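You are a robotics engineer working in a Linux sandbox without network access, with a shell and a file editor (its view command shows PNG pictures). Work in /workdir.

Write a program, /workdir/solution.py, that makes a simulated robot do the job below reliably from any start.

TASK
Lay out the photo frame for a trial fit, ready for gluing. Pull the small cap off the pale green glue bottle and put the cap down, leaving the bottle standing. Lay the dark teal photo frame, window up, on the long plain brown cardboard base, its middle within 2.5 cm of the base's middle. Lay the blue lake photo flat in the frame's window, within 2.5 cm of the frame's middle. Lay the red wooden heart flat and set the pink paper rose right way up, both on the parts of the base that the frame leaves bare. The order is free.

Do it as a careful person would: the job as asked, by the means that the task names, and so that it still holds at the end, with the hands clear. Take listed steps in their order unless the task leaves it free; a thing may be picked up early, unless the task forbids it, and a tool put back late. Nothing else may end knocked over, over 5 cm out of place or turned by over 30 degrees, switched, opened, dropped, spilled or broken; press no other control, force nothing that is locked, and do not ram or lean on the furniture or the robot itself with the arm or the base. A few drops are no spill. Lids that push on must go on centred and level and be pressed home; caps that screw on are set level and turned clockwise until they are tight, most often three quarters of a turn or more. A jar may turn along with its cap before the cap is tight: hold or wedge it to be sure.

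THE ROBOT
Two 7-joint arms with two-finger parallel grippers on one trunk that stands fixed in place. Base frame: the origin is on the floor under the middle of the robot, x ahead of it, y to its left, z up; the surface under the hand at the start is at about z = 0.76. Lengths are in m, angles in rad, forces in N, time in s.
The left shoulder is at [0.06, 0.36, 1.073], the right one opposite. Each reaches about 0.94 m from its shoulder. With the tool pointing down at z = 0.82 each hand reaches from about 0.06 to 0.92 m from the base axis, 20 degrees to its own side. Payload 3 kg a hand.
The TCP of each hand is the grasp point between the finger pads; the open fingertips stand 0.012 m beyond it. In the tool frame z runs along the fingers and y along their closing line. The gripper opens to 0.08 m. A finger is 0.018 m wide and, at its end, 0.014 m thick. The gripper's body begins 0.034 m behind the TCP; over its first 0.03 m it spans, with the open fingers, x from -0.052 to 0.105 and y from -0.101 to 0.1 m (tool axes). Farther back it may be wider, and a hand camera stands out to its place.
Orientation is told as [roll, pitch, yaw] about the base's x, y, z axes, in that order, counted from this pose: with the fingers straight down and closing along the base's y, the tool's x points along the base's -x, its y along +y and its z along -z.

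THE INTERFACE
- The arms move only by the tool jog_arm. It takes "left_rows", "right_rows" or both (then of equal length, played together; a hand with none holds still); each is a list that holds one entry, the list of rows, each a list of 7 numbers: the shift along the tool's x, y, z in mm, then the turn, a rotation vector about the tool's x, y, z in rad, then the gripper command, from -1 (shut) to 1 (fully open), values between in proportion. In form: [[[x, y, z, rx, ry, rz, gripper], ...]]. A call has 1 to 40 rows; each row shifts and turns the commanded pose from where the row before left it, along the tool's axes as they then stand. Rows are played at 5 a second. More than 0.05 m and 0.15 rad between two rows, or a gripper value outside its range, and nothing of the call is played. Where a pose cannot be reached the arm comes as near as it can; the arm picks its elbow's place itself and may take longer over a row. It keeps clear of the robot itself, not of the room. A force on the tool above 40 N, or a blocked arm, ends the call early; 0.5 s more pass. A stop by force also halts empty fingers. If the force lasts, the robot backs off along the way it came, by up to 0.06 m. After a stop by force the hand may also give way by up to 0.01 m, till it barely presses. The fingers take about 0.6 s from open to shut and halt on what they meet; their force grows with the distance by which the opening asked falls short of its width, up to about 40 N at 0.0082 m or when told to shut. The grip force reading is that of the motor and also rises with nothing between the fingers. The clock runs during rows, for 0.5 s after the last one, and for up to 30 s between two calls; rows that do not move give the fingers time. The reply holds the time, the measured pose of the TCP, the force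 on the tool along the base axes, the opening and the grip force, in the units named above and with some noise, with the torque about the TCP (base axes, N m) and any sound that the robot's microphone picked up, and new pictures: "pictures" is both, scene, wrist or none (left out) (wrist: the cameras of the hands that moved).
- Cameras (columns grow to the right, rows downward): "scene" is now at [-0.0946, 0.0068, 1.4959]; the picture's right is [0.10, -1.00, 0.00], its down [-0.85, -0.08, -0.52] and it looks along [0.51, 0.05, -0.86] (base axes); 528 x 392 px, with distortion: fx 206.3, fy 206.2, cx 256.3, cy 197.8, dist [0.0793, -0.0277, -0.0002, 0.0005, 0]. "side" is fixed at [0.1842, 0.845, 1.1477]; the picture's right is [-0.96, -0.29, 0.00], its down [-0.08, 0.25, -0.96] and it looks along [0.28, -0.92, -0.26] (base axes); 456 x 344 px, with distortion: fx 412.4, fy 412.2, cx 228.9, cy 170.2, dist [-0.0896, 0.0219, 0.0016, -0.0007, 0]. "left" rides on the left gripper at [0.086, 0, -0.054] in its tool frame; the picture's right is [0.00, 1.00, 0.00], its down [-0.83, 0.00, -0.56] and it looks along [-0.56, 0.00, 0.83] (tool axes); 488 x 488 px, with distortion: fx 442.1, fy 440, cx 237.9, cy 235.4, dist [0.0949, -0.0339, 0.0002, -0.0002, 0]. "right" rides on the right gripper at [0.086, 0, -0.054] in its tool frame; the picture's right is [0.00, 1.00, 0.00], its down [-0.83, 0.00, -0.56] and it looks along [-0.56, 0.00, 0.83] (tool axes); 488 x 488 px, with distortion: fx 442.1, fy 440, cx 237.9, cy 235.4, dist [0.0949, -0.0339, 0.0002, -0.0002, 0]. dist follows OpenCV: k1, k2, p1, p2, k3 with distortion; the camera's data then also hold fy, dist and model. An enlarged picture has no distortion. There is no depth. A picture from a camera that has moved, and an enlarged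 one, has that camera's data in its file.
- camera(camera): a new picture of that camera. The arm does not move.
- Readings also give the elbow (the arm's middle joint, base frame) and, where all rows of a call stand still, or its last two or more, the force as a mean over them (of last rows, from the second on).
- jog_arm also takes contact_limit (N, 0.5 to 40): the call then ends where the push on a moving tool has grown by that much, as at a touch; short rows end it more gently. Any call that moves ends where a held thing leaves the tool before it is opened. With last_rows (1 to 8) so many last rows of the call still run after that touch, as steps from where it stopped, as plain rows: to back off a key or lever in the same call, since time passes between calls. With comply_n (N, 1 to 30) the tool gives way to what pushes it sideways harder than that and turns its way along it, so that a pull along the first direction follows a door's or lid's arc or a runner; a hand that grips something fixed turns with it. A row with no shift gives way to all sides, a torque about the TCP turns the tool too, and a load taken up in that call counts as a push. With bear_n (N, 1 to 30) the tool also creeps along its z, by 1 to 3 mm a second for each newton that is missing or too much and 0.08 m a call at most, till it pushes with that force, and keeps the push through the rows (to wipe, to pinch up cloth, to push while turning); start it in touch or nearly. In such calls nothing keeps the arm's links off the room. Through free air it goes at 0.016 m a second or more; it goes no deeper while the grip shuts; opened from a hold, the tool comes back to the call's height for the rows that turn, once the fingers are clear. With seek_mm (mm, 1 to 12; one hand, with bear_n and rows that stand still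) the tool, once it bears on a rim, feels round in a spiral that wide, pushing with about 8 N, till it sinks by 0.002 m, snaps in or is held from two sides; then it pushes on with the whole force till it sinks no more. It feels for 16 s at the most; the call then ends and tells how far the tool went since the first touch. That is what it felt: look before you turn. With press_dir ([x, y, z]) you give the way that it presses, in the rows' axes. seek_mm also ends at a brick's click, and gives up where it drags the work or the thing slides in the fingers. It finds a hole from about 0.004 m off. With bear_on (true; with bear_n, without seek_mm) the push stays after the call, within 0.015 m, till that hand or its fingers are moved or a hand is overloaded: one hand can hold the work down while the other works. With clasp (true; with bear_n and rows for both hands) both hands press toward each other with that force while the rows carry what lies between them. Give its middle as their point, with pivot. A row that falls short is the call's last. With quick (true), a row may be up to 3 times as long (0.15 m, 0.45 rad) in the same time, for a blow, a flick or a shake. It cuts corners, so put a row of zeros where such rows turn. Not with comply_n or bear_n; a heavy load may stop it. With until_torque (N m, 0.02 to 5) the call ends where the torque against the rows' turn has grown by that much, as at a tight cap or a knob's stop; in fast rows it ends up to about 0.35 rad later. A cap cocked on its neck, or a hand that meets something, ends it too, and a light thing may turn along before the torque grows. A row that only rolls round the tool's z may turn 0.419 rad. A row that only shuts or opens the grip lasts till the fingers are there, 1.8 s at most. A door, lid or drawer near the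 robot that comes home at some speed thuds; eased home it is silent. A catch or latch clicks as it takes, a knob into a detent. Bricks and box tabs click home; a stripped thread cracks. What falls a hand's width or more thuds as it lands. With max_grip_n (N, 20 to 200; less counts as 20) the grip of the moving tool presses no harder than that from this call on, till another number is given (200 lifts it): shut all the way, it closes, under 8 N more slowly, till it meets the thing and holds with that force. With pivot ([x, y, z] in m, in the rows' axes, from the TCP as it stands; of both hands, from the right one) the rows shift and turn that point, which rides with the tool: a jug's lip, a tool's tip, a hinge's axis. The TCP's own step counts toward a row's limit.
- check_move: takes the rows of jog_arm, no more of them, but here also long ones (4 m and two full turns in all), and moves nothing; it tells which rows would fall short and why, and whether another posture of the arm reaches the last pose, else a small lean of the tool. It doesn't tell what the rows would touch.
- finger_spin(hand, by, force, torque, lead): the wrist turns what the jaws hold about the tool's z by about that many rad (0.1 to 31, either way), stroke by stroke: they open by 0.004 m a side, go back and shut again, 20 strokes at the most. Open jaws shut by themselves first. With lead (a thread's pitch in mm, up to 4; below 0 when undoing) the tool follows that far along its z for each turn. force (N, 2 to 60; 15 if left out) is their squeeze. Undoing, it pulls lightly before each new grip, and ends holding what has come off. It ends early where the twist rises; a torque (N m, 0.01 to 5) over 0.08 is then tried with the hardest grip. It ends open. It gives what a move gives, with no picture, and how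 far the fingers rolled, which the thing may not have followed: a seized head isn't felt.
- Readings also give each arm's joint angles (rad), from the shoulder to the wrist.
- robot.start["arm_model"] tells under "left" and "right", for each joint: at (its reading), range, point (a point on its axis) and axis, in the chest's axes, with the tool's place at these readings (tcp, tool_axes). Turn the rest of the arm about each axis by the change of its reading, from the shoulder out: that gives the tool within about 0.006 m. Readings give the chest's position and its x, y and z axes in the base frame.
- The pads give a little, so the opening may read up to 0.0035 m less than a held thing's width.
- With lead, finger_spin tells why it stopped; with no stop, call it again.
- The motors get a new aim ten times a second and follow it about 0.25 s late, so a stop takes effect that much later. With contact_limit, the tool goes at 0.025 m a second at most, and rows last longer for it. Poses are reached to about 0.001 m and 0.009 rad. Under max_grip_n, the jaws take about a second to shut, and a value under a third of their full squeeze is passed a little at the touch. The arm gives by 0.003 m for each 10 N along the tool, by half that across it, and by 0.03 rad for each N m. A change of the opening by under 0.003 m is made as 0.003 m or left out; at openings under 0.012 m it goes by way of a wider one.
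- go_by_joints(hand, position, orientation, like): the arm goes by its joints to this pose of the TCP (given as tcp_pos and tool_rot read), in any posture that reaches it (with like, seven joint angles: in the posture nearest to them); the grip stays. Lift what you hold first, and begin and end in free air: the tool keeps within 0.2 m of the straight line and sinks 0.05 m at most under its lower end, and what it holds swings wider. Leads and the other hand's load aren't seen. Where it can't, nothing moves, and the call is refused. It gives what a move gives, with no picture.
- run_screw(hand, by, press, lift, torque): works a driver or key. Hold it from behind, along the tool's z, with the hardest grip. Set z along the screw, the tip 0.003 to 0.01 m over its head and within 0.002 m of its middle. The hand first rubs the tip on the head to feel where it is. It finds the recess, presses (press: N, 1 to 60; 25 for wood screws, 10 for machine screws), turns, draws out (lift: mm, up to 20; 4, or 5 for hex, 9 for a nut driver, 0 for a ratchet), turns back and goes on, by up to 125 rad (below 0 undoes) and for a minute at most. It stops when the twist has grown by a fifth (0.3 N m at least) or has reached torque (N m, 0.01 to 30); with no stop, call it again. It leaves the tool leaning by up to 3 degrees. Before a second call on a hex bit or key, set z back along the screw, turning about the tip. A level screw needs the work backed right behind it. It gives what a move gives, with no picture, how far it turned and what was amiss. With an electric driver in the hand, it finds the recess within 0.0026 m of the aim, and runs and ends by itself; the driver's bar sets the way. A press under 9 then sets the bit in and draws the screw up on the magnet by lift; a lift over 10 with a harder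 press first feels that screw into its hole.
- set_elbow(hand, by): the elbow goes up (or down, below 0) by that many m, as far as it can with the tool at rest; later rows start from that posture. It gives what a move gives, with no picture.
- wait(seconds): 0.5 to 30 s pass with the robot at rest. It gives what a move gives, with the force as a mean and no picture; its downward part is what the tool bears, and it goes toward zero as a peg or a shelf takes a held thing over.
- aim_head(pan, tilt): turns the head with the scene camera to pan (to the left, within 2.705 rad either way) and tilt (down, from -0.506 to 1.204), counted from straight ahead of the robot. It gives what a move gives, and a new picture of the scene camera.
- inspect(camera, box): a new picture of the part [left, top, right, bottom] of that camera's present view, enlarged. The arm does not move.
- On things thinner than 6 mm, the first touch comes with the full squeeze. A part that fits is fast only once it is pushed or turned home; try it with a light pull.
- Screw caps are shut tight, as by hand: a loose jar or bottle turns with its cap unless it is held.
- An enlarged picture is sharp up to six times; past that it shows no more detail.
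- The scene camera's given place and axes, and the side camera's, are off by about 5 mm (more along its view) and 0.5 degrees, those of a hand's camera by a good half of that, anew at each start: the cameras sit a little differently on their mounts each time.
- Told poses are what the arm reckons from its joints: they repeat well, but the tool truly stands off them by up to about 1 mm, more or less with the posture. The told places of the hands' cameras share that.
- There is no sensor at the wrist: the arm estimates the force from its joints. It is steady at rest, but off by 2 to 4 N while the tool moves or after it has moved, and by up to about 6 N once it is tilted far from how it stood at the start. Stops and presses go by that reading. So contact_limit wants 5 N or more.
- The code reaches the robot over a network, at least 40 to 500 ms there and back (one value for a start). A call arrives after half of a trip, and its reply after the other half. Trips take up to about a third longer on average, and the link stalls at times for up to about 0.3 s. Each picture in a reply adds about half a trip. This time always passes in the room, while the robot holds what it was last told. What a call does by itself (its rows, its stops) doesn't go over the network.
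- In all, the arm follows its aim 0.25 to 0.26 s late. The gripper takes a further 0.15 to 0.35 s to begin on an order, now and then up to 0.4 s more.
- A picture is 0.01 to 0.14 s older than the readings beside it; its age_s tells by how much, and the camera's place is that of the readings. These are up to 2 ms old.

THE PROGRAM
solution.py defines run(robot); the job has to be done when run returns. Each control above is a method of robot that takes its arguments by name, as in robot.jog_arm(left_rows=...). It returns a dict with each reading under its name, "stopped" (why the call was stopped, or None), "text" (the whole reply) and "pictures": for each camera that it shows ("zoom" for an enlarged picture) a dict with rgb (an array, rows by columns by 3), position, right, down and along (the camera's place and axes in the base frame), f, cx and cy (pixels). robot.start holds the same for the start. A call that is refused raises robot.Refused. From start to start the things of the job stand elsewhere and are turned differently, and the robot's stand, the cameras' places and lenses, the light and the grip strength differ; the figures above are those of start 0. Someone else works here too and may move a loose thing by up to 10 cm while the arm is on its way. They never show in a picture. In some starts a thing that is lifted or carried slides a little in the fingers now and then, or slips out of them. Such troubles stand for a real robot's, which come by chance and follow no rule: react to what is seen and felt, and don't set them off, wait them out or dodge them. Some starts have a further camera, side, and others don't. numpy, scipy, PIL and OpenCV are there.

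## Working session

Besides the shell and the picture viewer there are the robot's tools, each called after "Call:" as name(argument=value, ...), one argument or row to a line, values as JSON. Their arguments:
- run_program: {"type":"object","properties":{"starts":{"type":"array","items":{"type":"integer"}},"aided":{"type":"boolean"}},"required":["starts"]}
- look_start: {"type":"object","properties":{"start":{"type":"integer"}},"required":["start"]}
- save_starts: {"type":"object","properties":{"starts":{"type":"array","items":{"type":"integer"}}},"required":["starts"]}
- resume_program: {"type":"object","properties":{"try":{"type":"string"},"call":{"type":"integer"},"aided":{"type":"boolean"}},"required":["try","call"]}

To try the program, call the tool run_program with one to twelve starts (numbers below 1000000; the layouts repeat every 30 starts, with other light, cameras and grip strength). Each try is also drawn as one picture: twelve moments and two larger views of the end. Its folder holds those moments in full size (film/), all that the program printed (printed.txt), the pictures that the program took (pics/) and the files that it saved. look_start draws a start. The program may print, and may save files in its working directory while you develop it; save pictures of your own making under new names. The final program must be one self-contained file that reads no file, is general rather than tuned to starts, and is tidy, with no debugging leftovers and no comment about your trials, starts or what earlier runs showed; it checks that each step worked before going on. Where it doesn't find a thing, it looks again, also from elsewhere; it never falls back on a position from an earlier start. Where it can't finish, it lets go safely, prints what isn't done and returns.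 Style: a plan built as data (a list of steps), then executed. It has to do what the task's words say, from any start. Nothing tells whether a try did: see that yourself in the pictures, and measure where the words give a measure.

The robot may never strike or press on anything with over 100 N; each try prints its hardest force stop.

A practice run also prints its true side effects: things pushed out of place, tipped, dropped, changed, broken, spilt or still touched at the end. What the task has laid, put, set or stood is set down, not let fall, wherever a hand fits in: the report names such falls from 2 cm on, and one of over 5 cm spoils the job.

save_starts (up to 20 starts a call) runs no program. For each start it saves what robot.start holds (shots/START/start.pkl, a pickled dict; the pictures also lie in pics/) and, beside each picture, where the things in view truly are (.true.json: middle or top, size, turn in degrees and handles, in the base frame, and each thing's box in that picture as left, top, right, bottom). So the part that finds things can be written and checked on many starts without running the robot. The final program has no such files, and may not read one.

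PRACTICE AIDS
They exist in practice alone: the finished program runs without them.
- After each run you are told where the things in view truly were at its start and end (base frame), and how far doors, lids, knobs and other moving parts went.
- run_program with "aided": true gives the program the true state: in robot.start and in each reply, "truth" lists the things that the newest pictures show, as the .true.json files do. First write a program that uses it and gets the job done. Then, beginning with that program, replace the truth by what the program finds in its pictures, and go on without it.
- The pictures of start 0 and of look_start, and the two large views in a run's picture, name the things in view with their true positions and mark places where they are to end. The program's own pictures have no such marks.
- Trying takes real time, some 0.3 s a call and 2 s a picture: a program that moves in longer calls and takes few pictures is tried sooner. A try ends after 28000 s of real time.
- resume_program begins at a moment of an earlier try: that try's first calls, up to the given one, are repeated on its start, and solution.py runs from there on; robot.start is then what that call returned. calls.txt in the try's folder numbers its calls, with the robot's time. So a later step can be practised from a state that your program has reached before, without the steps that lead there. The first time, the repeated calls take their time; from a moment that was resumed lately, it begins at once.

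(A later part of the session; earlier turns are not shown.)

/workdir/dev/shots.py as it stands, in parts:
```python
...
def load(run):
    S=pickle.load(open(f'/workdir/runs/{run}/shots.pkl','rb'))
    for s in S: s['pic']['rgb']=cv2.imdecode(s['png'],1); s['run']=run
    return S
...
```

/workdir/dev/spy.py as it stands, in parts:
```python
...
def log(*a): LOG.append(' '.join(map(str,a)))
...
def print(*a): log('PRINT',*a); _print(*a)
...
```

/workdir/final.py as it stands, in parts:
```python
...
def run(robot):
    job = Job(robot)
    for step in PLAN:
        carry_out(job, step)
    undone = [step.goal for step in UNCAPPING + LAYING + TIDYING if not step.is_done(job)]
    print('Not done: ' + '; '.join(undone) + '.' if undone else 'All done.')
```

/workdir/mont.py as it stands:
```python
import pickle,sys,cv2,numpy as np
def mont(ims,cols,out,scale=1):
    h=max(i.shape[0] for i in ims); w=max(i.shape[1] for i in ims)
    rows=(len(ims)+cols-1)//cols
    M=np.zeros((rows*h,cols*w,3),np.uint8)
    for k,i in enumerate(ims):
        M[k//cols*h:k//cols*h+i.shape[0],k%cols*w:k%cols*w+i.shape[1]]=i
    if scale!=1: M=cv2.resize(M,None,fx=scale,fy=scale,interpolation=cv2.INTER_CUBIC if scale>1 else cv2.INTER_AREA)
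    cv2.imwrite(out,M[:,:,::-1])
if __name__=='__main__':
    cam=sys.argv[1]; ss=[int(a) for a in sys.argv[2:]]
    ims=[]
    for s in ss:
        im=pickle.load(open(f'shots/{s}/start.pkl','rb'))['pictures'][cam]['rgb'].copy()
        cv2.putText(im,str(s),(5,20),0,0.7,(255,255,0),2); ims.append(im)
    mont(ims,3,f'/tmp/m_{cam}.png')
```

```bash
cd /workdir && sed -n '/STEP lay the frame/,$p' runs/033_start72/log.txt | cut -c1-135 | head -110
```

```text
STEP lay the frame on the base 98
  99 t=139.0 jog r n=19 p=[0.5719, -0.3622, 1.0075] F=[3.5, 1.0, 0.9] op=0.0799 
 see 100 base 0.90 [ 0.6304 -0.2611  0.76  ] 85.6 
  101 t=142.2 jog r n=8 p=[0.5339, -0.074, 0.9263] F=[3.5, -0.1, 1.8] op=0.0799 
 see 102 frame 0.94 [ 0.5927 -0.0724  0.76  ] 0.7 
 window [-0.8 -0.8] [1.  1.  1.  0.9] 1.006 seated False
  103 t=145.6 jog r n=9 p=[0.5916, -0.0257, 0.8038] F=[2.2, 1.5, 0.2] op=0.04 
  104 t=150.1 jog r n=18 p=[0.5921, -0.0275, 0.7793] F=[1.7, 2.6, 1.5] op=0.04 
  105 t=152.5 jog r n=4 p=[0.5922, -0.0275, 0.7795] F=[1.7, 2.5, 1.7] op=0.0212 
  106 t=156.4 jog r n=15 p=[0.6341, -0.2161, 0.8075] F=[1.7, 1.8, 0.0] op=0.0212 
  107 t=160.7 jog r n=17 p=[0.6339, -0.2157, 0.7899] F=[2.5, -0.4, 1.0] op=0.0212 
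  108 t=162.4 jog r n=2 p=[0.6339, -0.2156, 0.7888] F=[2.7, -0.4, 0.5] op=0.0371 
  109 t=164.1 jog r n=4 p=[0.6336, -0.2166, 0.8388] F=[1.2, 0.3, 0.6] op=0.0371 
  110 t=166.2 jog r n=6 p=[0.529, -0.3188, 1.0084] F=[1.9, 1.3, -0.9] op=0.0796 
 see 111 frame 0.92 [ 0.6302 -0.261   0.77  ] -4.7 
 see 111 base 0.74 [ 0.6323 -0.2624  0.76  ] 85.8 
STEP lay the photo in the window 111
  112 t=171.7 jog r n=19 p=[0.4333, 0.0208, 0.9281] F=[0.8, 1.0, 0.5] op=0.0796 
 edge 0.3715 -> 0.3725
  114 t=175.2 jog r n=10 p=[0.7893, -0.1081, 0.8879] F=[3.2, 1.6, 0.5] op=0.0796 
 see 115 photo 0.74 [ 0.7496 -0.1115  0.76  ] 7.4 
 window [-0.8 -0.8] [1.  1.  1.  0.9] 1.006 seated False
  116 t=178.2 jog r n=7 p=[0.7564, -0.1113, 0.785] F=[3.3, -0.2, 1.3] op=0.0245 
  117 t=182.4 jog r n=21 p=[0.7568, -0.111, 0.7728] F=[2.7, 0.9, 2.7] op=0.0245 stopped in row 17 (right hand): the force on the tool c
  119 t=191.8 jog r n=40 p=[0.4791, -0.0046, 0.7729] F=[3.9, 0.5, 3.7] op=0.0245 
  120 t=194.9 jog r n=11 p=[0.3933, 0.0007, 0.773] F=[5.2, 1.1, 3.8] op=0.0245 
  121 t=196.6 jog r n=4 p=[0.3931, -0.0004, 0.8067] F=[4.0, 1.7, 0.0] op=0.0245 
  122 t=199.7 jog r n=11 p=[0.6826, -0.2905, 0.9348] F=[3.3, 2.2, 1.7] op=0.0799 
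 see 123 frame 0.90 [ 0.6302 -0.2616  0.77  ] -4.5 
 window [-1.1 -0.4] [0.9 1.  1.  1. ] 1.002 seated False
  124 t=203.5 jog r n=11 p=[0.4231, 0.0193, 0.8886] F=[3.0, 0.4, 0.6] op=0.0799 
 see 125 photo 0.71 [0.3864 0.0012 0.76  ] -0.1 
 window [-1.1 -0.4] [0.9 1.  1.  1. ] 1.002 seated False
  126 t=205.9 jog r n=3 p=[0.4234, 0.0189, 0.9699] F=[2.9, 0.7, 1.3] op=0.0799 
  127 t=209.6 go_ r n=0 p=[0.3214, 0.0018, 0.9702] F=[4.9, 0.6, -0.4] op=0.0799 
  128 t=211.5 jog r n=5 p=[0.3218, 0.0005, 0.8354] F=[3.5, 0.6, 1.3] op=0.0799 
  129 t=214.0 jog r n=7 p=[0.3667, 0.001, 0.7814] F=[1.9, -0.8, 1.4] op=0.0799 
  130 t=216.3 jog r n=7 p=[0.3726, 0.0016, 0.8114] F=[3.6, -0.2, 1.8] op=0.0799 
  131 t=218.6 jog r n=4 p=[0.3723, 0.0018, 0.8111] F=[3.7, -0.5, 2.2] op=0.0014 
  132 t=225.2 jog r n=28 p=[0.6111, -0.2608, 0.8705] F=[2.5, -0.4, -0.6] op=0.0014 
  133 t=227.2 jog r n=6 p=[0.6113, -0.2598, 0.8455] F=[2.3, -0.1, 0.3] op=0.0014 
  134 t=228.9 jog r n=2 p=[0.6115, -0.2597, 0.8456] F=[2.3, 0.0, 0.2] op=0.0295 
  135 t=232.2 jog r n=12 p=[0.5948, -0.2592, 0.809] F=[2.6, -0.4, 0.1] op=0.0295 
  136 t=235.4 jog r n=12 p=[0.5809, -0.2585, 0.8474] F=[3.0, -0.7, -0.4] op=0.0295 
  137 t=237.6 jog r n=4 p=[0.581, -0.2585, 0.9703] F=[2.9, 2.1, -0.7] op=0.0796 
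  138 t=243.3 go_ r n=0 p=[0.5708, -0.2727, 0.9705] F=[0.9, 0.1, 0.2] op=0.0796 
  139 t=244.6 jog r n=2 p=[0.571, -0.2728, 0.9357] F=[2.8, 1.4, 0.9] op=0.0796 
 see 140 frame 0.61 [ 0.6308 -0.2613  0.77  ] -4.7 
 see 140 photo 0.75 [ 0.6387 -0.2585  0.774 ] -4.6 
 window [-1.1 -0.4] [0.9 1.  1.  1. ] 1.002 seated False
  141 t=247.0 jog r n=2 p=[0.6021, -0.2551, 0.9024] F=[1.5, 0.5, 1.7] op=0.0796 
 see 142 frame 0.63 [ 0.6301 -0.2613  0.77  ] -4.7 
 see 142 photo 0.70 [ 0.6378 -0.2594  0.774 ] -4.6 
 window [-1.1 -0.4] [0.9 1.  1.  1. ] 1.002 seated False
  143 t=250.1 jog r n=7 p=[0.6435, -0.2595, 0.7986] F=[2.1, -0.1, 2.9] op=0.0238 
  144 t=253.8 jog r n=34 p=[0.6433, -0.2596, 0.7873] F=[2.0, 0.8, 1.8] op=0.0238 stopped in row 15 (right hand): the force on the tool 
  145 t=255.1 jog r n=2 p=[0.6355, -0.2619, 0.787] F=[3.2, 2.7, 2.8] op=0.0238 
  146 t=256.8 jog r n=4 p=[0.6349, -0.2629, 0.8208] F=[1.8, 0.9, 0.9] op=0.0238 
  147 t=259.0 jog r n=4 p=[0.5702, -0.2563, 0.9355] F=[3.9, 2.3, 1.4] op=0.0796 
 see 148 frame 0.61 [ 0.6312 -0.2571  0.77  ] -3.4 
 see 148 photo 0.74 [ 0.6277 -0.2606  0.774 ] -2.6 
 window [-1.1 -0.4] [0.9 1.  1.  1. ] 1.002 seated False
  149 t=260.9 jog r n=1 p=[0.59, -0.2589, 0.9026] F=[1.7, 0.4, 0.4] op=0.0796 
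 see 150 frame 0.61 [ 0.6309 -0.2567  0.77  ] -3.5 
 see 150 photo 0.74 [ 0.6275 -0.2601  0.774 ] -2.6 
 window [-1.1 -0.4] [0.9 1.  1.  1. ] 1.002 seated False
  151 t=264.0 jog r n=7 p=[0.6336, -0.2602, 0.7996] F=[2.2, 0.9, 2.2] op=0.0241 
  152 t=268.4 jog r n=35 p=[0.6337, -0.2599, 0.7861] F=[1.9, -0.3, 1.5] op=0.0241 stopped in row 18 (right hand): the force on the tool
  153 t=269.5 jog r n=1 p=[0.6363, -0.2566, 0.7896] F=[1.9, 0.0, 2.9] op=0.0241 
  154 t=271.2 jog r n=4 p=[0.6352, -0.2571, 0.8195] F=[2.6, 2.2, 0.4] op=0.0241 
  155 t=273.4 jog r n=4 p=[0.5714, -0.2543, 0.9353] F=[3.2, 1.0, 0.4] op=0.0799 
 see 156 frame 0.63 [ 0.6275 -0.2579  0.77  ] -4.4 
 see 156 photo 0.47 [ 0.6232 -0.2569  0.774 ] -8.4 
 window [-1.1 -0.4] [0.9 1.  1.  1. ] 1.002 seated False
  157 t=275.4 jog r n=1 p=[0.5864, -0.2511, 0.9029] F=[0.8, 1.1, 1.6] op=0.0799 
 see 158 frame 0.64 [ 0.6275 -0.2577  0.77  ] -4.4 
 see 158 photo 0.49 [ 0.6217 -0.257   0.774 ] -8.2 
 window [-1.1 -0.4] [0.9 1.  1.  1. ] 1.002 seated False
  159 t=278.5 jog r n=7 p=[0.6269, -0.2576, 0.7987] F=[2.7, 1.5, 2.0] op=0.0245 
  160 t=282.2 jog r n=34 p=[0.6275, -0.2578, 0.7906] F=[2.6, 0.4, 3.2] op=0.0245 stopped in row 14 (right hand): the force on the tool 
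  161 t=283.3 jog r n=1 p=[0.631, -0.2571, 0.7899] F=[0.4, -0.1, 5.9] op=0.0245 
  162 t=284.9 jog r n=4 p=[0.631, -0.2577, 0.8236] F=[1.8, 1.0, 0.3] op=0.0245 
  163 t=286.6 jog r n=4 p=[0.5675, -0.2543, 0.9363] F=[3.5, 1.9, -1.0] op=0.0799 
 see 164 frame 0.64 [ 0.6275 -0.2577  0.77  ] -4.3 
 see 164 photo 0.45 NONE 
 window [-1.1 -0.4] [0.9 1.  1.  1. ] 1.002 seated False
  165 t=292.6 jog r n=21 p=[0.685, -0.2768, 0.9358] F=[1.7, 0.4, 1.9] op=0.0799 
 see 166 frame 0.64 [ 0.6272 -0.2576  0.77  ] -4.3 
 see 166 photo 0.45 NONE 
 window [-1.1 -0.4] [0.9 1.  1.  1. ] 1.002 seated False
  167 t=294.7 jog r n=1 p=[0.6841, -0.2778, 0.9361] F=[1.8, 0.2, 2.1] op=0.0799 
 see 168 frame 0.66 [ 0.6272 -0.2577  0.77  ] -4.3 
 window [-1.1 -0.4] [0.9 1.  1.  1. ] 1.002 seated False
  169 t=300.4 jog r n=20 p=[0.4192, -0.4497, 1.1502] F=[3.5, 0.2, 1.0] op=0.0799 
 survey photo 0.69 [ 0.6298 -0.2606  0.774 ] 0.0
  175 t=307.4 jog r n=10 p=[0.6106, -0.2284, 0.9023] F=[3.1, 1.5, 3.0] op=0.0799 
 see 176 frame 0.68 [ 0.6267 -0.2576  0.77  ] -4.3 
 see 176 photo 0.44 NONE 
 window [-1.1 -0.4] [0.9 1.  1.  1. ] 1.002 seated False
  177 t=312.2 jog r n=15 p=[0.6114, -0.2927, 0.903] F=[1.7, 2.9, 0.7] op=0.0799 
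 see 178 frame 0.61 [ 0.6269 -0.2569  0.77  ] -4.6 
 see 178 photo 0.40 NONE 
 window [-1.1 -0.4] [0.9 1.  1.  1. ] 1.002 seated False
  179 t=315.7 jog r n=9 p=[0.4191, -0.4502, 1.1488] F=[2.3, 1.4, 0.8] op=0.0799 
 survey photo 0.69 [ 0.6293 -0.2596  0.774 ] 174.4
  185 t=323.9 go_ r n=0 p=[0.6483, -0.2264, 0.9697] F=[1.0, 1.2, -0.6] op=0.0799 
  186 t=325.4 jog r n=3 p=[0.648, -0.2267, 0.9022] F=[2.4, 0.3, -0.9] op=0.0799 
 see 187 frame 0.67 [ 0.627  -0.2577  0.77  ] -4.3 
 see 187 photo 0.46 NONE 
 window [-1.1 -0.4] [0.9 1.  1.  1. ] 1.002 seated False
```

```bash
cd /workdir/dev && cat > /tmp/v.py <<'EOF'
import sys; sys.path.insert(0,'/workdir/dev'); import shots,cv2
from mont import mont
run,*sel=sys.argv[1].split(':'); ims=[]
for s in shots.load(run):
    if str(s['call']) in sel:
        im=cv2.resize(s['pic']['rgb'][70:380,85:395],None,fx=1.6,fy=1.6,interpolation=cv2.INTER_CUBIC); cv2.putText(im,str(s['call']),(5,24),0,0.8,(255,255,0),2); ims.append(im)
mont(ims,3,'/tmp/m.png',1.0)
EOF
python3 /tmp/v.py 033_start72:140:142:148:150:158:166
```

```text
(no output)
```

View /tmp/m.png

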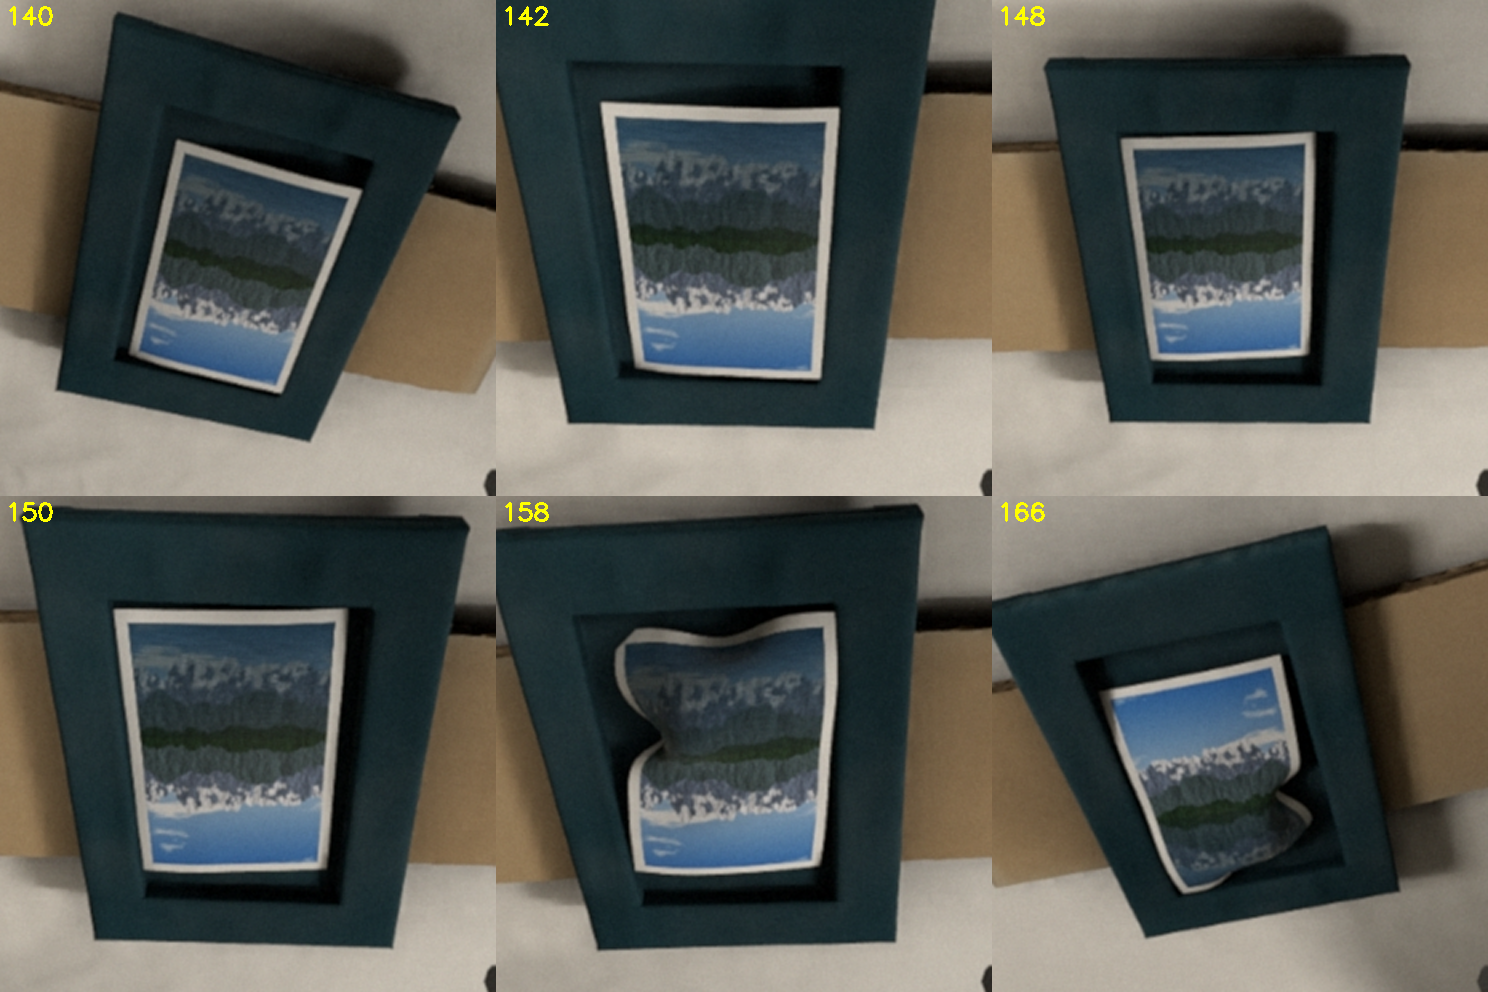

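```bash
cd /workdir && cat > /tmp/st.py <<'EOF'
import re,glob,os,numpy as np
rows=[]
for p in sorted(glob.glob('/workdir/runs/0[1-9]*_*/log.txt')):
    L=open(p).read().splitlines(); run=p.split('/')[-2]; seq=[]; fr=None; stood=None; prev=None
    for i,l in enumerate(L):
        m=re.match(r'\s+\d+ t=.* jog r n=(\d+) p=\[(.*?)\].*op=([\d.]+)',l)
        if m:
            P=np.array(eval(m[2])); op=float(m[3])
            if prev and prev[1]<0.003 and prev[1]>0.0005 and 0.027<op<0.032: stood=P; seq.append('LAID')
            if 0.022<op<0.026 and 'stopped' in l and 0.783<P[2]<0.797 and seq and 'force on the tool ch' in l: seq.append('press')
            prev=(P,op)
        m=re.match(r' see \d+ frame \S+ \[(.*?)\] (\S+)',l)
        if m: fr=(np.array(m[1].split(),float),float(m[2]))
        m=re.match(r' see \d+ photo \S+ \[(.*?)\] (\S+)(.*)',l)
        if m and stood is not None and fr and i+1<len(L) and L[i+1].startswith(' window') and seq[-1] in('LAID','press'):
            ph=np.array(m[1].split(),float)
            if ph[2]<0.772: seq.append('off'); continue
            w=np.array(re.search(r'\[(.*?)\]',L[i+1])[1].split(),float)/1000; a=np.radians(fr[1]); R=np.array([[np.cos(a),-np.sin(a)],[np.sin(a),np.cos(a)]])
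            d=(ph[:2]-fr[0][:2])@R-w; sg=np.sign(((fr[0]-stood)[:2]@R)[0]); dy=(float(m[2])-fr[1]+90)%180-90
            c=re.search(r'corners (.*)',m[3]); seated=L[i+1].endswith('True')
            if seq[-1]=='LAID': rows.append((sg*d[0]*1e3,sg*d[1]*1e3,dy,seated,stood[2],int(run[:3])))
            seq.append(f"({sg*d[0]*1e3:.1f},{sg*d[1]*1e3:.1f},{dy:.1f}){'ok' if seated else 'NO'}{' '+c[1] if c and not seated else ''}")
    if any('NO' in s or s=='off' for s in seq): print(run,' '.join(seq)[:260])
R=np.array(rows,float); R=R[R[:,5]>=19]; print(len(R)); np.set_printoptions(precision=1,suppress=True,linewidth=170)
for k in range(3): print(np.sort(R[:,k]))
EOF
python3 /tmp/st.py
```

```text
014_start12 LAID (4.4,1.4,0.2)NO
014_start2 LAID press press (0.9,0.2,-0.2)NO
014_start3 LAID (8.6,4.8,0.2)NO press press (-1.2,-3.1,0.9)NO press press (-1.6,-1.1,0.0)NO
014_start5 LAID (5.3,-0.5,0.0)NO
014_start6 LAID (7.8,2.4,0.1)NO press press (0.1,-0.9,-0.3)NO
014_start8 LAID (2.9,2.9,0.6)NO
015_start39 LAID (3.8,1.2,0.4)NO press press off press press off LAID (8.5,1.4,0.9)NO press press (1.2,0.3,0.9)ok
015_start40 LAID (4.7,0.2,-2.4)NO press press (-0.4,1.4,0.4)ok
015_start41 LAID (2.3,3.5,0.8)NO press press (4.0,2.3,-0.1)NO press press (0.6,-0.4,0.2)ok
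015_start43 LAID (4.5,0.8,0.4)NO press press (-0.1,1.0,0.7)ok
015_start44 LAID (5.3,1.3,0.4)NO press press (0.3,0.7,0.0)ok
015_start45 LAID (3.8,1.8,0.4)NO press press (-0.3,0.4,-0.5)ok
015_start46 LAID (4.3,1.3,-0.4)NO press press (0.3,1.0,-0.3)ok
015_start48 LAID (4.1,1.7,0.1)NO press press (-1.8,0.4,-0.3)ok
015_start50 LAID (4.3,0.7,-0.6)NO press press (-1.4,-1.1,-0.1)ok
015_start51 LAID (5.6,1.1,0.2)NO press press (0.9,-0.4,0.3)ok
015_start54 LAID (4.3,0.7,0.3)NO press press (-0.0,-0.8,0.1)ok
020_start0 LAID (-20.0,-19.3,22.9)NO [22, 24, 18, 14] top 24 press press (-0.7,-0.1,3.2)ok
020_start11 LAID off LAID (6.2,0.9,1.1)ok
020_start2 LAID (8.2,50.5,-3.1)NO [18, 21, 21, 19] top 23 press press (0.4,41.5,-14.2)NO [21, 20, 18, 21] top 23 press press (0.5,42.0,-14.1)NO [21, 20, 18, 21] top 23 press press (-1.1,27.3,0.4)NO [22, 14, 15, 23] top 23 press press (5.9,28.6,4.3)NO [22, 14, 16, 23] top
020_start3 LAID off LAID (6.5,0.7,0.4)ok
020_start4 LAID (-61.1,39.4,-7.3)NO [22, 20, 17, 19] top 23 press press off press press (-17.3,32.6,-32.7)NO [19, 15, 18, 21] top 22
020_start5 LAID (5.3,0.4,-0.1)NO [14, 14, 14, 14] top 17 press press (0.6,0.4,-0.3)ok
020_start8 LAID (5.2,1.8,0.9)NO [14, 14, 14, 14] top 17 press press (0.6,-1.1,0.2)ok press (0.7,-0.8,0.2)ok
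022_start13 LAID (10.5,3.0,-1.0)NO [21, 14, 14, 21] top 21 press press (4.6,0.0,-1.7)ok
022_start16 LAID (1.5,3.4,1.4)NO [21, 14, 14, 21] top 22 press press (2.4,1.2,-0.1)ok
022_start21 LAID (5.0,-0.8,0.8)NO [14, 14, 14, 14] top 17 press press (-1.3,0.4,0.1)ok
022_start5 LAID (5.0,1.7,-0.1)NO [14, 14, 14, 14] top 17 press (0.6,-1.1,0.1)ok
022_start7 LAID (4.9,1.4,0.3)NO [14, 14, 14, 14] top 17 press press (1.1,-0.2,-0.2)ok press (1.1,0.1,-0.2)ok
025_start34 LAID (3.2,6.9,1.5)NO [21, 14, 14, 21] top 22 press press (3.6,3.2,1.0)NO [14, 14, 14, 14] top 17 press press (1.0,-0.3,0.5)ok
025_start35 LAID (4.4,0.6,0.5)NO [14, 14, 14, 14] top 17 press press (-0.2,-1.5,0.4)ok
025_start36 LAID (1.9,3.9,0.3)NO [21, 14, 14, 21] top 21 press press press (2.0,-3.0,1.1)NO [14, 14, 14, 14] top 17 press press (-0.4,0.5,0.2)ok
025_start47 LAID (4.7,0.1,0.4)NO [14, 14, 14, 14] top 17 press (-0.6,-2.3,0.9)ok press press (0.3,-0.7,0.3)ok
026_start60 LAID (2.9,3.1,-0.2)NO press press (4.6,1.9,0.1)NO press (2.2,-0.5,0.6)ok
026_start65 LAID (4.6,1.1,0.3)NO press (-1.2,-1.5,0.4)ok
026_start67 LAID (4.5,0.6,0.8)NO press (1.4,0.4,0.4)ok
026_start68 LAID (5.2,0.9,0.4)NO press (-0.0,0.1,0.4)ok
033_start70 LAID (1.9,3.9,0.8)NO press press (2.7,0.7,-0.2)ok
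033_start72 LAID (8.7,3.8,0.1)NO press (-2.2,-3.3,0.8)NO press (-3.3,1.1,-4.0)NO press (-4.3,3.1,-1.2)NO press (-10.5,-7.6,7.7)NO press (-9.1,-7.4,8.4)NO press (-9.4,-9.6,-0.2)NO press (6.2,-13.6,-89.5)NO press (-4.9,-8.1,5.2)NO press (-7.1,0.9,1.6)NO
033_start73 LAID (3.3,3.5,-0.3)NO press press (4.1,1.0,0.3)ok
033_start81 LAID (5.7,0.4,-0.3)NO press (-0.1,-1.1,0.1)ok
59
[-61.1 -20.    1.5   1.9   1.9   2.9   3.1   3.2   3.3   3.3   3.5   3.6   3.6   3.6   3.6   3.7   3.8   3.8   3.8   4.    4.    4.    4.    4.1   4.1   4.3   4.3   4.4
   4.5   4.5   4.6   4.7   4.9   5.    5.    5.2   5.2   5.3   5.7   5.8   5.8   5.9   6.1   6.2   6.2   6.2   6.3   6.5   6.6   6.6   6.7   6.8   6.9   6.9   7.1   7.4
   8.2   8.7  10.5]
[-19.3  -0.8  -0.5  -0.3  -0.2  -0.1  -0.   -0.    0.1   0.3   0.4   0.4   0.4   0.5   0.6   0.6   0.7   0.7   0.7   0.7   0.8   0.9   0.9   0.9   1.1   1.1   1.1   1.1
   1.1   1.2   1.2   1.2   1.4   1.4   1.6   1.6   1.7   1.7   1.8   1.8   1.9   2.    2.    2.2   2.2   2.2   2.3   2.3   2.5   3.    3.1   3.4   3.5   3.8   3.9   3.9
   6.9  39.4  50.5]
[-7.3 -3.1 -1.  -0.7 -0.7 -0.5 -0.4 -0.3 -0.3 -0.2 -0.2 -0.2 -0.1 -0.1 -0.1 -0.1  0.1  0.1  0.1  0.1  0.2  0.2  0.2  0.2  0.2  0.2  0.3  0.3  0.3  0.3  0.3  0.3  0.3
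  0.3  0.4  0.4  0.4  0.4  0.4  0.5  0.5  0.6  0.6  0.6  0.6  0.8  0.8  0.8  0.8  0.9  0.9  0.9  1.   1.1  1.4  1.5  1.6  1.6 22.9]
```

```bash
cd /workdir; ls; wc -l src/*.py; cat src/a_head.py src/b_arm.py
```

```text
dev
final.py
final_before_rose.py
mont.py
pics
runs
shots
solution.py
src
start0
tab.py
  143 src/a_head.py
  154 src/b_arm.py
  105 src/c_hand.py
  360 src/d_vision.py
  248 src/e_job.py
  570 src/f_work.py
   64 src/g_plan.py
 1644 total
"""Trial fit of a photo frame: uncap the glue, then lay heart, rose, frame and photo on the base.

The head camera finds the things and a hand camera measures each one just before it is taken.
Lengths are in metres, angles in radians, and places in the robot's base frame.
"""
from collections import namedtuple
from itertools import product

import cv2
import numpy as np
from scipy import ndimage, optimize
from scipy.spatial.transform import Rotation

DEG = np.pi / 180
UP = np.array([0.0, 0.0, 1.0])
TABLE = 0.76
TRAVEL_HEIGHT = 0.97

# Length, width and height of the things.
SIZE = {
    'base': (0.235, 0.088, 0.010),
    'frame': (0.154, 0.110, 0.010),
    'photo': (0.097, 0.064, 0.001),
    'heart': (0.029, 0.032, 0.004),
    'rose': (0.025, 0.025, 0.012),
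    'bottle': (0.039, 0.039, 0.132),
    'cap': (0.015, 0.015, 0.023),
}
WINDOW = (0.111, 0.070)
WINDOW_FLOOR = 0.004
CAP_SEAT = 0.109

# The hand, in tool axes.
OPEN = 0.08
FINGERTIP = 0.012
FINGER_HALF_WIDTH = 0.009
FINGER_THICKNESS = 0.014
CAMERA_PLACE = np.array([0.086, 0.0, -0.054])
CAMERA_AXIS = np.array([-0.5625, 0.0, 0.8268])
TOOL_AT_REST = np.diag([-1.0, 1.0, -1.0])

Pose = namedtuple('Pose', 'at axes')
Thing = namedtuple('Thing', 'at yaw')  # the middle of its underside, and the way its length points
Box = namedtuple('Box', 'at yaw length width top')


class Setback(Exception):
    """A try at a step did not work out; the step may be tried again."""


class NoWay(Setback):
    """An arm has no clear way to where it is wanted."""


# ---------------------------------------------------------------- geometry

def turned(vector):
    return Rotation.from_rotvec(vector).as_matrix()


def flat(angle):
    return np.array([np.cos(angle), np.sin(angle), 0.0])


def bearing(vector):
    return np.arctan2(vector[1], vector[0])


def wrap(angle, period=2 * np.pi):
    return (angle + period / 2) % period - period / 2


def apart(a, b):
    return np.hypot(a[0] - b[0], a[1] - b[1])


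def angle_between(axes, others):
    return np.arccos(np.clip((np.sum(axes * others) - 1) / 2, -1, 1))


def at_height(point, z):
    return np.array([point[0], point[1], z])


def tool(heading, dip=90 * DEG, roll=0.0):
    """Tool axes: fingers along heading, dipped below level; with no roll the camera is on top."""
    z = np.cos(dip) * flat(heading) - np.sin(dip) * UP
    x = np.sin(dip) * flat(heading) + np.cos(dip) * UP
    return np.column_stack([x, np.cross(z, x), z]) @ turned([0, 0, roll])


def shifted(pose, vector):
    return Pose(pose.at + vector, pose.axes)


def raised(pose, z):
    return Pose(at_height(pose.at, max(z, pose.at[2])), pose.axes)


def backed(pose, distance):
    return shifted(pose, -distance * pose.axes[:, 2])


def carried(pose, start, end):
    """Where a hand that holds a thing at start has to be for the thing to be at end."""
    spin = turned((end.yaw - start.yaw) * UP)
    return Pose(end.at + spin @ (pose.at - start.at), spin @ pose.axes)


def legs(poses, length):
    """The poses that cut a way of straight moves into legs of at most a length."""
    for start, end in zip(poses, poses[1:]):
        turn = Rotation.from_matrix(start.axes.T @ end.axes).as_rotvec()
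        count = int(1 + np.linalg.norm(end.at - start.at) / length)
        for part in np.arange(1, count + 1) / count:
            yield Pose(start.at + part * (end.at - start.at), start.axes @ turned(part * turn))


def to_world(thing, local):
    return thing.at + np.asarray(local) @ turned(thing.yaw * UP).T


def to_local(thing, points):
    return (np.asarray(points) - thing.at) @ turned(thing.yaw * UP)


def box_of(name, thing):
    length, width, height = SIZE[name]
    return Box(thing.at, thing.yaw, length, width, thing.at[2] + height)


def box_gap(box, points):
    """Signed distance of points from a box that reaches down to the floor."""
    local = to_local(box, points)
    out = np.stack([np.abs(local[..., 0]) - box.length / 2, np.abs(local[..., 1]) - box.width / 2,
                    np.asarray(points)[..., 2] - box.top])
    return np.linalg.norm(np.maximum(out, 0), axis=0) + np.minimum(out.max(0), 0)


def lattice(*axes):
    return np.array(list(product(*axes)), float)


# ---------------------------------------------------------------- arm model and choice of routes

# Points on the skin of the hand without its fingers: body, side block and camera.
HAND_SKIN = np.vstack([
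    lattice([-0.022, 0.022], np.linspace(-0.1, 0.1, 11), [-0.037]),
    lattice([-0.032, 0.032], np.linspace(-0.102, 0.102, 9), [-0.07, -0.11]),
    lattice([-0.052], [-0.017, 0, 0.017], [-0.035, -0.07]),
    lattice([0.055, 0.083, 0.108], [-0.013, 0.013], [-0.05, -0.08])])
FINGER_SKIN = lattice([-0.009, 0.009], np.linspace(-0.058, 0.058, 5), [0.012])
LINK_RADII = np.array([0.045, 0.05, 0.055, 0.06, 0.06, 0.06, 0.06, 0.06, 0.07])

Option = namedtuple('Option', 'poses cost note', defaults=(0.0, None))
Route = namedtuple('Route', 'poses note joints straight merit')


class Arm:
    """Kinematics of one arm, for many postures at once."""

    def __init__(self, model, chest):
        self.rest = np.array(model['at'])
        self.low, self.high = np.array(model['range']).T
        self.points = np.array(model['point']) + chest
        self.axes = np.array(model['axis']) / np.linalg.norm(model['axis'], axis=1)[:, None]
        self.cross = [np.cross(np.eye(3), axis) for axis in self.axes]
        self.tcp = np.array(model['tcp']) + chest
        self.tool_axes = np.array(model['tool_axes']).T
        self.shoulder = self.points[0]
        self.seeds = np.random.default_rng(0).uniform(
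            [-1.6, -0.3, -1.6, 0.9, -2.6, 0.3, -3.3], [1.6, 1.2, 1.6, 2.4, 2.6, 2.4, 1.8], (14, 7))

    def forward(self, joints):
        """TCP, tool axes, joint points and joint axes of each posture."""
        spin, shift = np.tile(np.eye(3), (len(joints), 1, 1)), np.zeros((len(joints), 3))
        points, axes = [], []
        for angle, point, axis, cross in zip((joints - self.rest).T, self.points, self.axes, self.cross):
            points.append(spin @ point + shift)
            axes.append(spin @ axis)
            angle = angle[:, None, None]
            spin = spin @ (np.eye(3) + np.sin(angle) * cross + (1 - np.cos(angle)) * (cross @ cross))
            shift = points[-1] - spin @ point
        return spin @ self.tcp + shift, spin @ self.tool_axes, np.stack(points, 1), np.stack(axes, 1)

    def follow(self, joints, goal, centring=0.0):
        """One least-motion step toward the goal poses; also gives the miss before the step."""
        at, axes, points, spins = self.forward(joints)
        turn = Rotation.from_matrix(goal.axes @ axes.transpose(0, 2, 1)).as_rotvec()
        miss = np.hstack([goal.at - at, 0.3 * turn])
        rates = np.concatenate([np.cross(spins, at[:, None] - points), 0.3 * spins], 2)
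        drift = -centring * ((2 * joints - self.high - self.low) / (self.high - self.low)) ** 3
        wanted = (miss - np.einsum('nj,njk->nk', drift, rates))[..., None]
        for _ in range(2):
            square = rates.transpose(0, 2, 1) @ rates + 1e-5 * np.eye(6)
            step = drift + (rates @ np.linalg.solve(square, wanted))[..., 0]
            stopped = ((joints <= self.low) & (step < 0)) | ((joints >= self.high) & (step > 0))
            if not stopped.any():
                break
            rates[stopped] = 0
        step /= np.maximum(1, np.abs(step).max(1, keepdims=True) / 0.4)
        return np.clip(joints + step, self.low, self.high), np.linalg.norm(miss, axis=1)

    def links(self, joints):
        """Middles of balls of LINK_RADII that cover wrist, forearm and elbow."""
        at, axes, points, spins = self.forward(joints)
        elbow, wrist, sideways = points[:, 3], points[:, 4], 0.065 * spins[:, 5]
        behind = [at - back * axes[:, :, 2] for back in (0.125, 0.165, 0.215)]
        forearm = [wrist + part * (elbow - wrist) for part in (0.3, 0.6, 1.0)]
        return np.stack([*behind, wrist - sideways / 2, wrist, wrist + sideways, *forearm], 1)

    def ease(self, joints, room):
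        """How well each posture keeps off joint stops, full stretch and the room: 1 is well, 0 not at all."""
        stops = np.minimum(joints - self.low, self.high - joints).min(1)
        links = self.links(joints)
        gap = np.minimum(room.gap(links, targets=False), room.robot_gap(links)) - LINK_RADII
        return np.min([0.05 + stops / 0.3, (joints[:, 3] - 0.5) / 0.3, gap.min(1) / 0.02], axis=0)

    def track(self, joints, path, room, hand_ease):
        """Follows straight moves between poses as the controller does; gives the end and the least ease."""
        least = np.ones(len(joints))
        for start, end in zip(path, path[1:]):
            turn = Rotation.from_matrix(start.axes.transpose(0, 2, 1) @ end.axes).as_rotvec()
            least[np.linalg.norm(turn, axis=1) > 170 * DEG] = 0  # a half turn might go either way round
            count = int(1 + max(np.abs(end.at - start.at).max() / 0.04, np.abs(turn).max() / 0.2))
            for part in np.arange(1, count + 1) / count:
                goal = Pose(start.at + part * (end.at - start.at), start.axes @ turned(part * turn))
                for _ in range(3):
                    joints, miss = self.follow(joints, goal)
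                least = np.min([least, self.ease(joints, room), hand_ease(goal), 2 - miss / 0.001], axis=0)
        return joints, least

    def swings(self, now, goals, room):
        """Postures for each goal pose, and the ease of going to them by the joints."""
        rows = np.repeat(np.arange(len(goals.at)), len(self.seeds))
        joints = np.tile(self.seeds, (len(goals.at), 1))
        for count in range(45):
            joints, miss = self.follow(joints, Pose(goals.at[rows], goals.axes[rows]), centring=0.25 * (count < 38))
        ease = np.where(miss < 0.0005, 1.0, -1.0)
        for part in np.linspace(0.1, 1, 10):
            between = now + part * (joints - now)
            ease = np.min([ease, self.ease(between, room), room.travel_ease(Pose(*self.forward(between)[:2]))], axis=0)
        return rows, joints, ease

    def choose(self, now, options, room, swing=False, at_work=False):
        """The best of some routes of equal length, or None; it begins by a straight move or a swing of the joints."""
        def spread(rows):
            return [Pose(np.array([options[i].poses[k].at for i in rows]),
                         np.array([options[i].poses[k].axes for i in rows]))
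                    for k in range(len(options[0].poses))]

        rows = np.arange(len(options))
        here, firsts = np.tile(now, (len(rows), 1)), spread(rows)[0]
        joints, ease = self.track(here, [Pose(*self.forward(here)[:2]), firsts], room,
                                  room.work_ease if at_work else room.travel_ease)
        if swing:
            rows, joints, ease = map(np.concatenate, zip((rows, joints, ease), self.swings(now, firsts, room)))
        straight = np.arange(len(rows)) < len(options)
        rows, joints, straight, ease = (values[ease > 0] for values in (rows, joints, straight, ease))
        if len(rows):
            ease = np.minimum(ease, self.track(joints, spread(rows), room, room.work_ease)[1])
        if not np.any(ease > 0):
            return None
        costs = np.array([option.cost for option in options])
        merit = np.where(ease > 0, ease - costs[rows] + costs.min(), -np.inf)
        best = np.argmax(merit - 0.1 * ~straight - 0.03 * np.abs(joints - now).sum(1))
        return Route(options[rows[best]].poses, options[rows[best]].note, joints[best], straight[best], merit[best])


class Room:
    """What an arm has to keep clear of: furniture, things, the head's mast and the other arm."""

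    PLATFORM = Box(np.array([-0.14, 0.0, 0.0]), 0.0, 0.6, 0.96, 0.74)
    MAST = Box(np.array([-0.13, 0.0, 0.0]), 0.0, 0.16, 0.16, 1.6)

    def __init__(self, edge, boxes, targets, balls, radii):
        self.boxes = [self.PLATFORM, self.MAST, Box(np.array([edge + 1, 0, 0]), 0.0, 2.0, 3.0, TABLE), *boxes]
        self.targets, self.balls, self.radii = targets, balls, radii

    def gap(self, points, targets=True):
        return np.min([box_gap(box, points) for box in self.boxes + (self.targets if targets else [])], axis=0)

    def robot_gap(self, points):
        square = (points ** 2).sum(-1)[..., None] + (self.balls ** 2).sum(-1) - 2 * points @ self.balls.T
        return (np.sqrt(np.maximum(square, 0)) - self.radii).min(-1)

    def travel_ease(self, poses):
        """On the way the whole hand keeps well off everything."""
        skin = poses.at[:, None] + np.vstack([HAND_SKIN, FINGER_SKIN]) @ poses.axes.transpose(0, 2, 1)
        return (np.minimum(self.gap(skin), self.robot_gap(skin)).min(1) - 0.01) / 0.015

    def work_ease(self, poses):
        """At work the body of the hand keeps just off everything but what it is to carry."""
        skin = poses.at[:, None] + HAND_SKIN @ poses.axes.transpose(0, 2, 1)
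        return np.minimum(self.gap(skin, targets=False), self.robot_gap(skin)).min(1) / 0.01
```

```bash
cd /workdir; cat src/c_hand.py src/g_plan.py
```

```text
# ---------------------------------------------------------------- moving a hand

class Hand:
    """One arm of the robot, with its latest readings."""

    def __init__(self, robot, side):
        self.robot, self.side, self.reading = robot, side, robot.start
        self.arm = Arm(robot.start['arm_model'][side], np.array(robot.start['chest position']))
        self.rest = Pose(np.array([0.42, 0.45 if side == 'left' else -0.45, 1.15]), TOOL_AT_REST)
        self.asked = OPEN
        self.camera_error = np.zeros(3)

    @property
    def pose(self):
        turn = Rotation.from_euler('xyz', self.reading[self.side + '_tool_rot']).as_matrix()
        return Pose(np.array(self.reading[self.side + '_tcp_pos']), turn @ TOOL_AT_REST)

    @property
    def joints(self):
        return np.array(self.reading[self.side + '_joint angles'])

    @property
    def opening(self):
        return self.reading[self.side + '_opening']

    def is_at(self, pose, distance=0.008, angle=4 * DEG):
        return np.linalg.norm(self.pose.at - pose.at) < distance and angle_between(self.pose.axes, pose.axes) < angle

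    def balls(self):
        """Middles and radii of balls that cover this arm and its hand."""
        skin = self.pose.at + HAND_SKIN @ self.pose.axes.T
        return np.vstack([self.arm.links(self.joints[None])[0], skin]), np.r_[LINK_RADII, [0.005] * len(skin)]

    def send(self, rows, **options):
        """Plays rows with the grip as last asked; gives the reason for a stop, if there was one."""
        rows = [[*map(float, row), float(np.clip(2 * self.asked / OPEN - 1, -1, 1))] for row in rows]
        for first in range(0, len(rows), 40):
            self.reading = self.robot.jog_arm(**{self.side + '_rows': [rows[first:first + 40]]}, **options)
            if self.reading['stopped']:
                break
        return self.reading['stopped']

    def play(self, poses, step, **options):
        rows, (at, axes) = [], self.pose
        for goal in poses:
            turn = Rotation.from_matrix(axes.T @ goal.axes).as_rotvec()
            count = int(1 + max(np.linalg.norm(goal.at - at) / step, np.linalg.norm(turn) / min(0.14, 6 * step + 0.03)))
            for _ in range(count):
                rows.append([*(1000 * (goal.at - at) @ axes / count), *(turn / count)])
                axes = axes @ turned(turn / count)
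            at = goal.at
        return self.send(rows, **options)

    def move(self, *poses, step=0.04):
        """Goes through free air, in rows of at most the given length."""
        stop = self.play(poses, step)
        if stop or not self.is_at(poses[-1]):
            raise Setback(f'the {self.side} hand did not get there: {stop or "it fell short"}')

    def feel(self, pose, step=0.0012, deeper=0.0):
        """Goes slowly to a pose, or that much deeper; tells whether it met something. An early touch is felt twice."""
        met = None
        for _ in range(4):
            stop = self.play([shifted(pose, -deeper * UP)], step, contact_limit=6)
            if not stop:
                return False
            if 'left the tool' in stop or (met is not None and np.linalg.norm(self.pose.at - met) < 0.0015):
                break
            met = self.pose.at
            short = np.linalg.norm(pose.at - met)
            if short < 0.004 or (deeper and met[2] < pose.at[2]):
                break
            self.play([shifted(self.pose, 0.003 * (met - pose.at) / short)], 0.003)
        return True

    def jaws(self, width, force=200):
        self.asked = width
        return self.send([[0] * 6] * (2 if width else 4), max_grip_n=force)

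    def begin(self, options, room):
        """Picks the best of some routes and goes to its first pose, from above if there is no good straight way."""
        route = self.arm.choose(self.joints, options, room)
        if route and route.merit > 0.85:
            self.move(route.poses[0])
            return route
        if self.pose.at[2] < TRAVEL_HEIGHT - 0.01:
            self.play([raised(self.pose, TRAVEL_HEIGHT)], 0.04)
        options = [option._replace(poses=[raised(option.poses[0], TRAVEL_HEIGHT), *option.poses]) for option in options]
        route = self.arm.choose(self.joints, options, room, swing=True)
        if route is None:
            raise NoWay(f'no clear way for the {self.side} arm')
        above = route.poses[0]
        if not route.straight:
            self.reading = self.robot.go_by_joints(
                hand=self.side, position=above.at.tolist(), like=route.joints.tolist(),
                orientation=Rotation.from_matrix(above.axes @ TOOL_AT_REST).as_euler('xyz').tolist())
        self.move(*route.poses[:2])
        return route._replace(poses=route.poses[1:])

    def picture(self):
        picture = dict(self.robot.camera(camera=self.side)['pictures'][self.side])
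        picture['position'] = picture['position'] + self.pose.axes @ self.camera_error
        return picture


# ---------------------------------------------------------------- the plan

Step = namedtuple('Step', 'goal hand action is_done needs', defaults=(lambda job: True,))
TRIES = 6


def trim_step(goal, name, is_done, *needs):
    return Step(goal, 'right', lambda job: job.lay_trim(name), lambda job: is_done(job, name), *needs)


def parking_step(side):
    return Step(f'take the {side} hand clear', side, lambda job: job.park(getattr(job, side)),
                lambda job: getattr(job, side).is_at(getattr(job, side).rest))


PREPARING = [
    Step('look over the table', 'right', Job.survey, lambda job: job.chart is not None),
    Step('true the cameras', 'right', Job.true_cameras, lambda job: job.cameras_trued),
    Step('hold the bottle', 'left', Job.hold_bottle, lambda job: job.bottle_held),
]
UNCAPPING = [
    Step('pull the cap off and put it down', 'right', Job.uncap, lambda job: job.cap_off, lambda job: job.bottle_held),
]
CLEARING = [
    trim_step("move the heart out of the frame's way", 'heart', Job.off_frame_place),
    trim_step("move the rose out of the frame's way", 'rose', Job.off_frame_place),
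]
LAYING = [
    Step('lay the frame on the base', 'right', Job.lay_frame, Job.frame_on_base),
    Step('lay the photo in the window', 'right', Job.lay_photo, lambda job: job.photo_seated, Job.frame_on_base),
    trim_step('lay the heart on the base', 'heart', Job.on_bare_base, Job.frame_on_base),
    Step('set the rose right way up on the base', 'right', Job.set_rose, Job.rose_is_set, Job.frame_on_base),
]
TIDYING = [
    parking_step('right'),
    Step('stand the bottle back in its place', 'left', Job.return_bottle, Job.bottle_stands_free),
    Step('see that the cap stands', 'left', Job.stand_cap, lambda job: 'cap' in job.upright,
         lambda job: job.cap_off and not job.bottle_held),
    parking_step('left'),
]
REVIEWING = [Step('look over the finished work', 'right', Job.review, lambda job: job.reviewed)]
# Later rounds of laying mend whatever has shifted meanwhile, or is found amiss in the review.
PLAN = PREPARING + UNCAPPING + CLEARING + 2 * LAYING + TIDYING + REVIEWING + 2 * LAYING + TIDYING


def carry_out(job, step):
    """Tries a step till its check holds; a step whose check already holds is passed over."""
    job.poor_views = []
    for _ in range(TRIES):
        if step.is_done(job) or not step.needs(job):
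            return
        try:
            step.action(job)
        except (Setback, job.robot.Refused) as setback:
            print(f'Trying to {step.goal}: {setback}.')
            job.let_go(step.hand)


def run(robot):
    job = Job(robot)
    for step in PLAN:
        carry_out(job, step)
    undone = [step.goal for step in UNCAPPING + LAYING + TIDYING if not step.is_done(job)]
    print('Not done: ' + '; '.join(undone) + '.' if undone else 'All done.')
```

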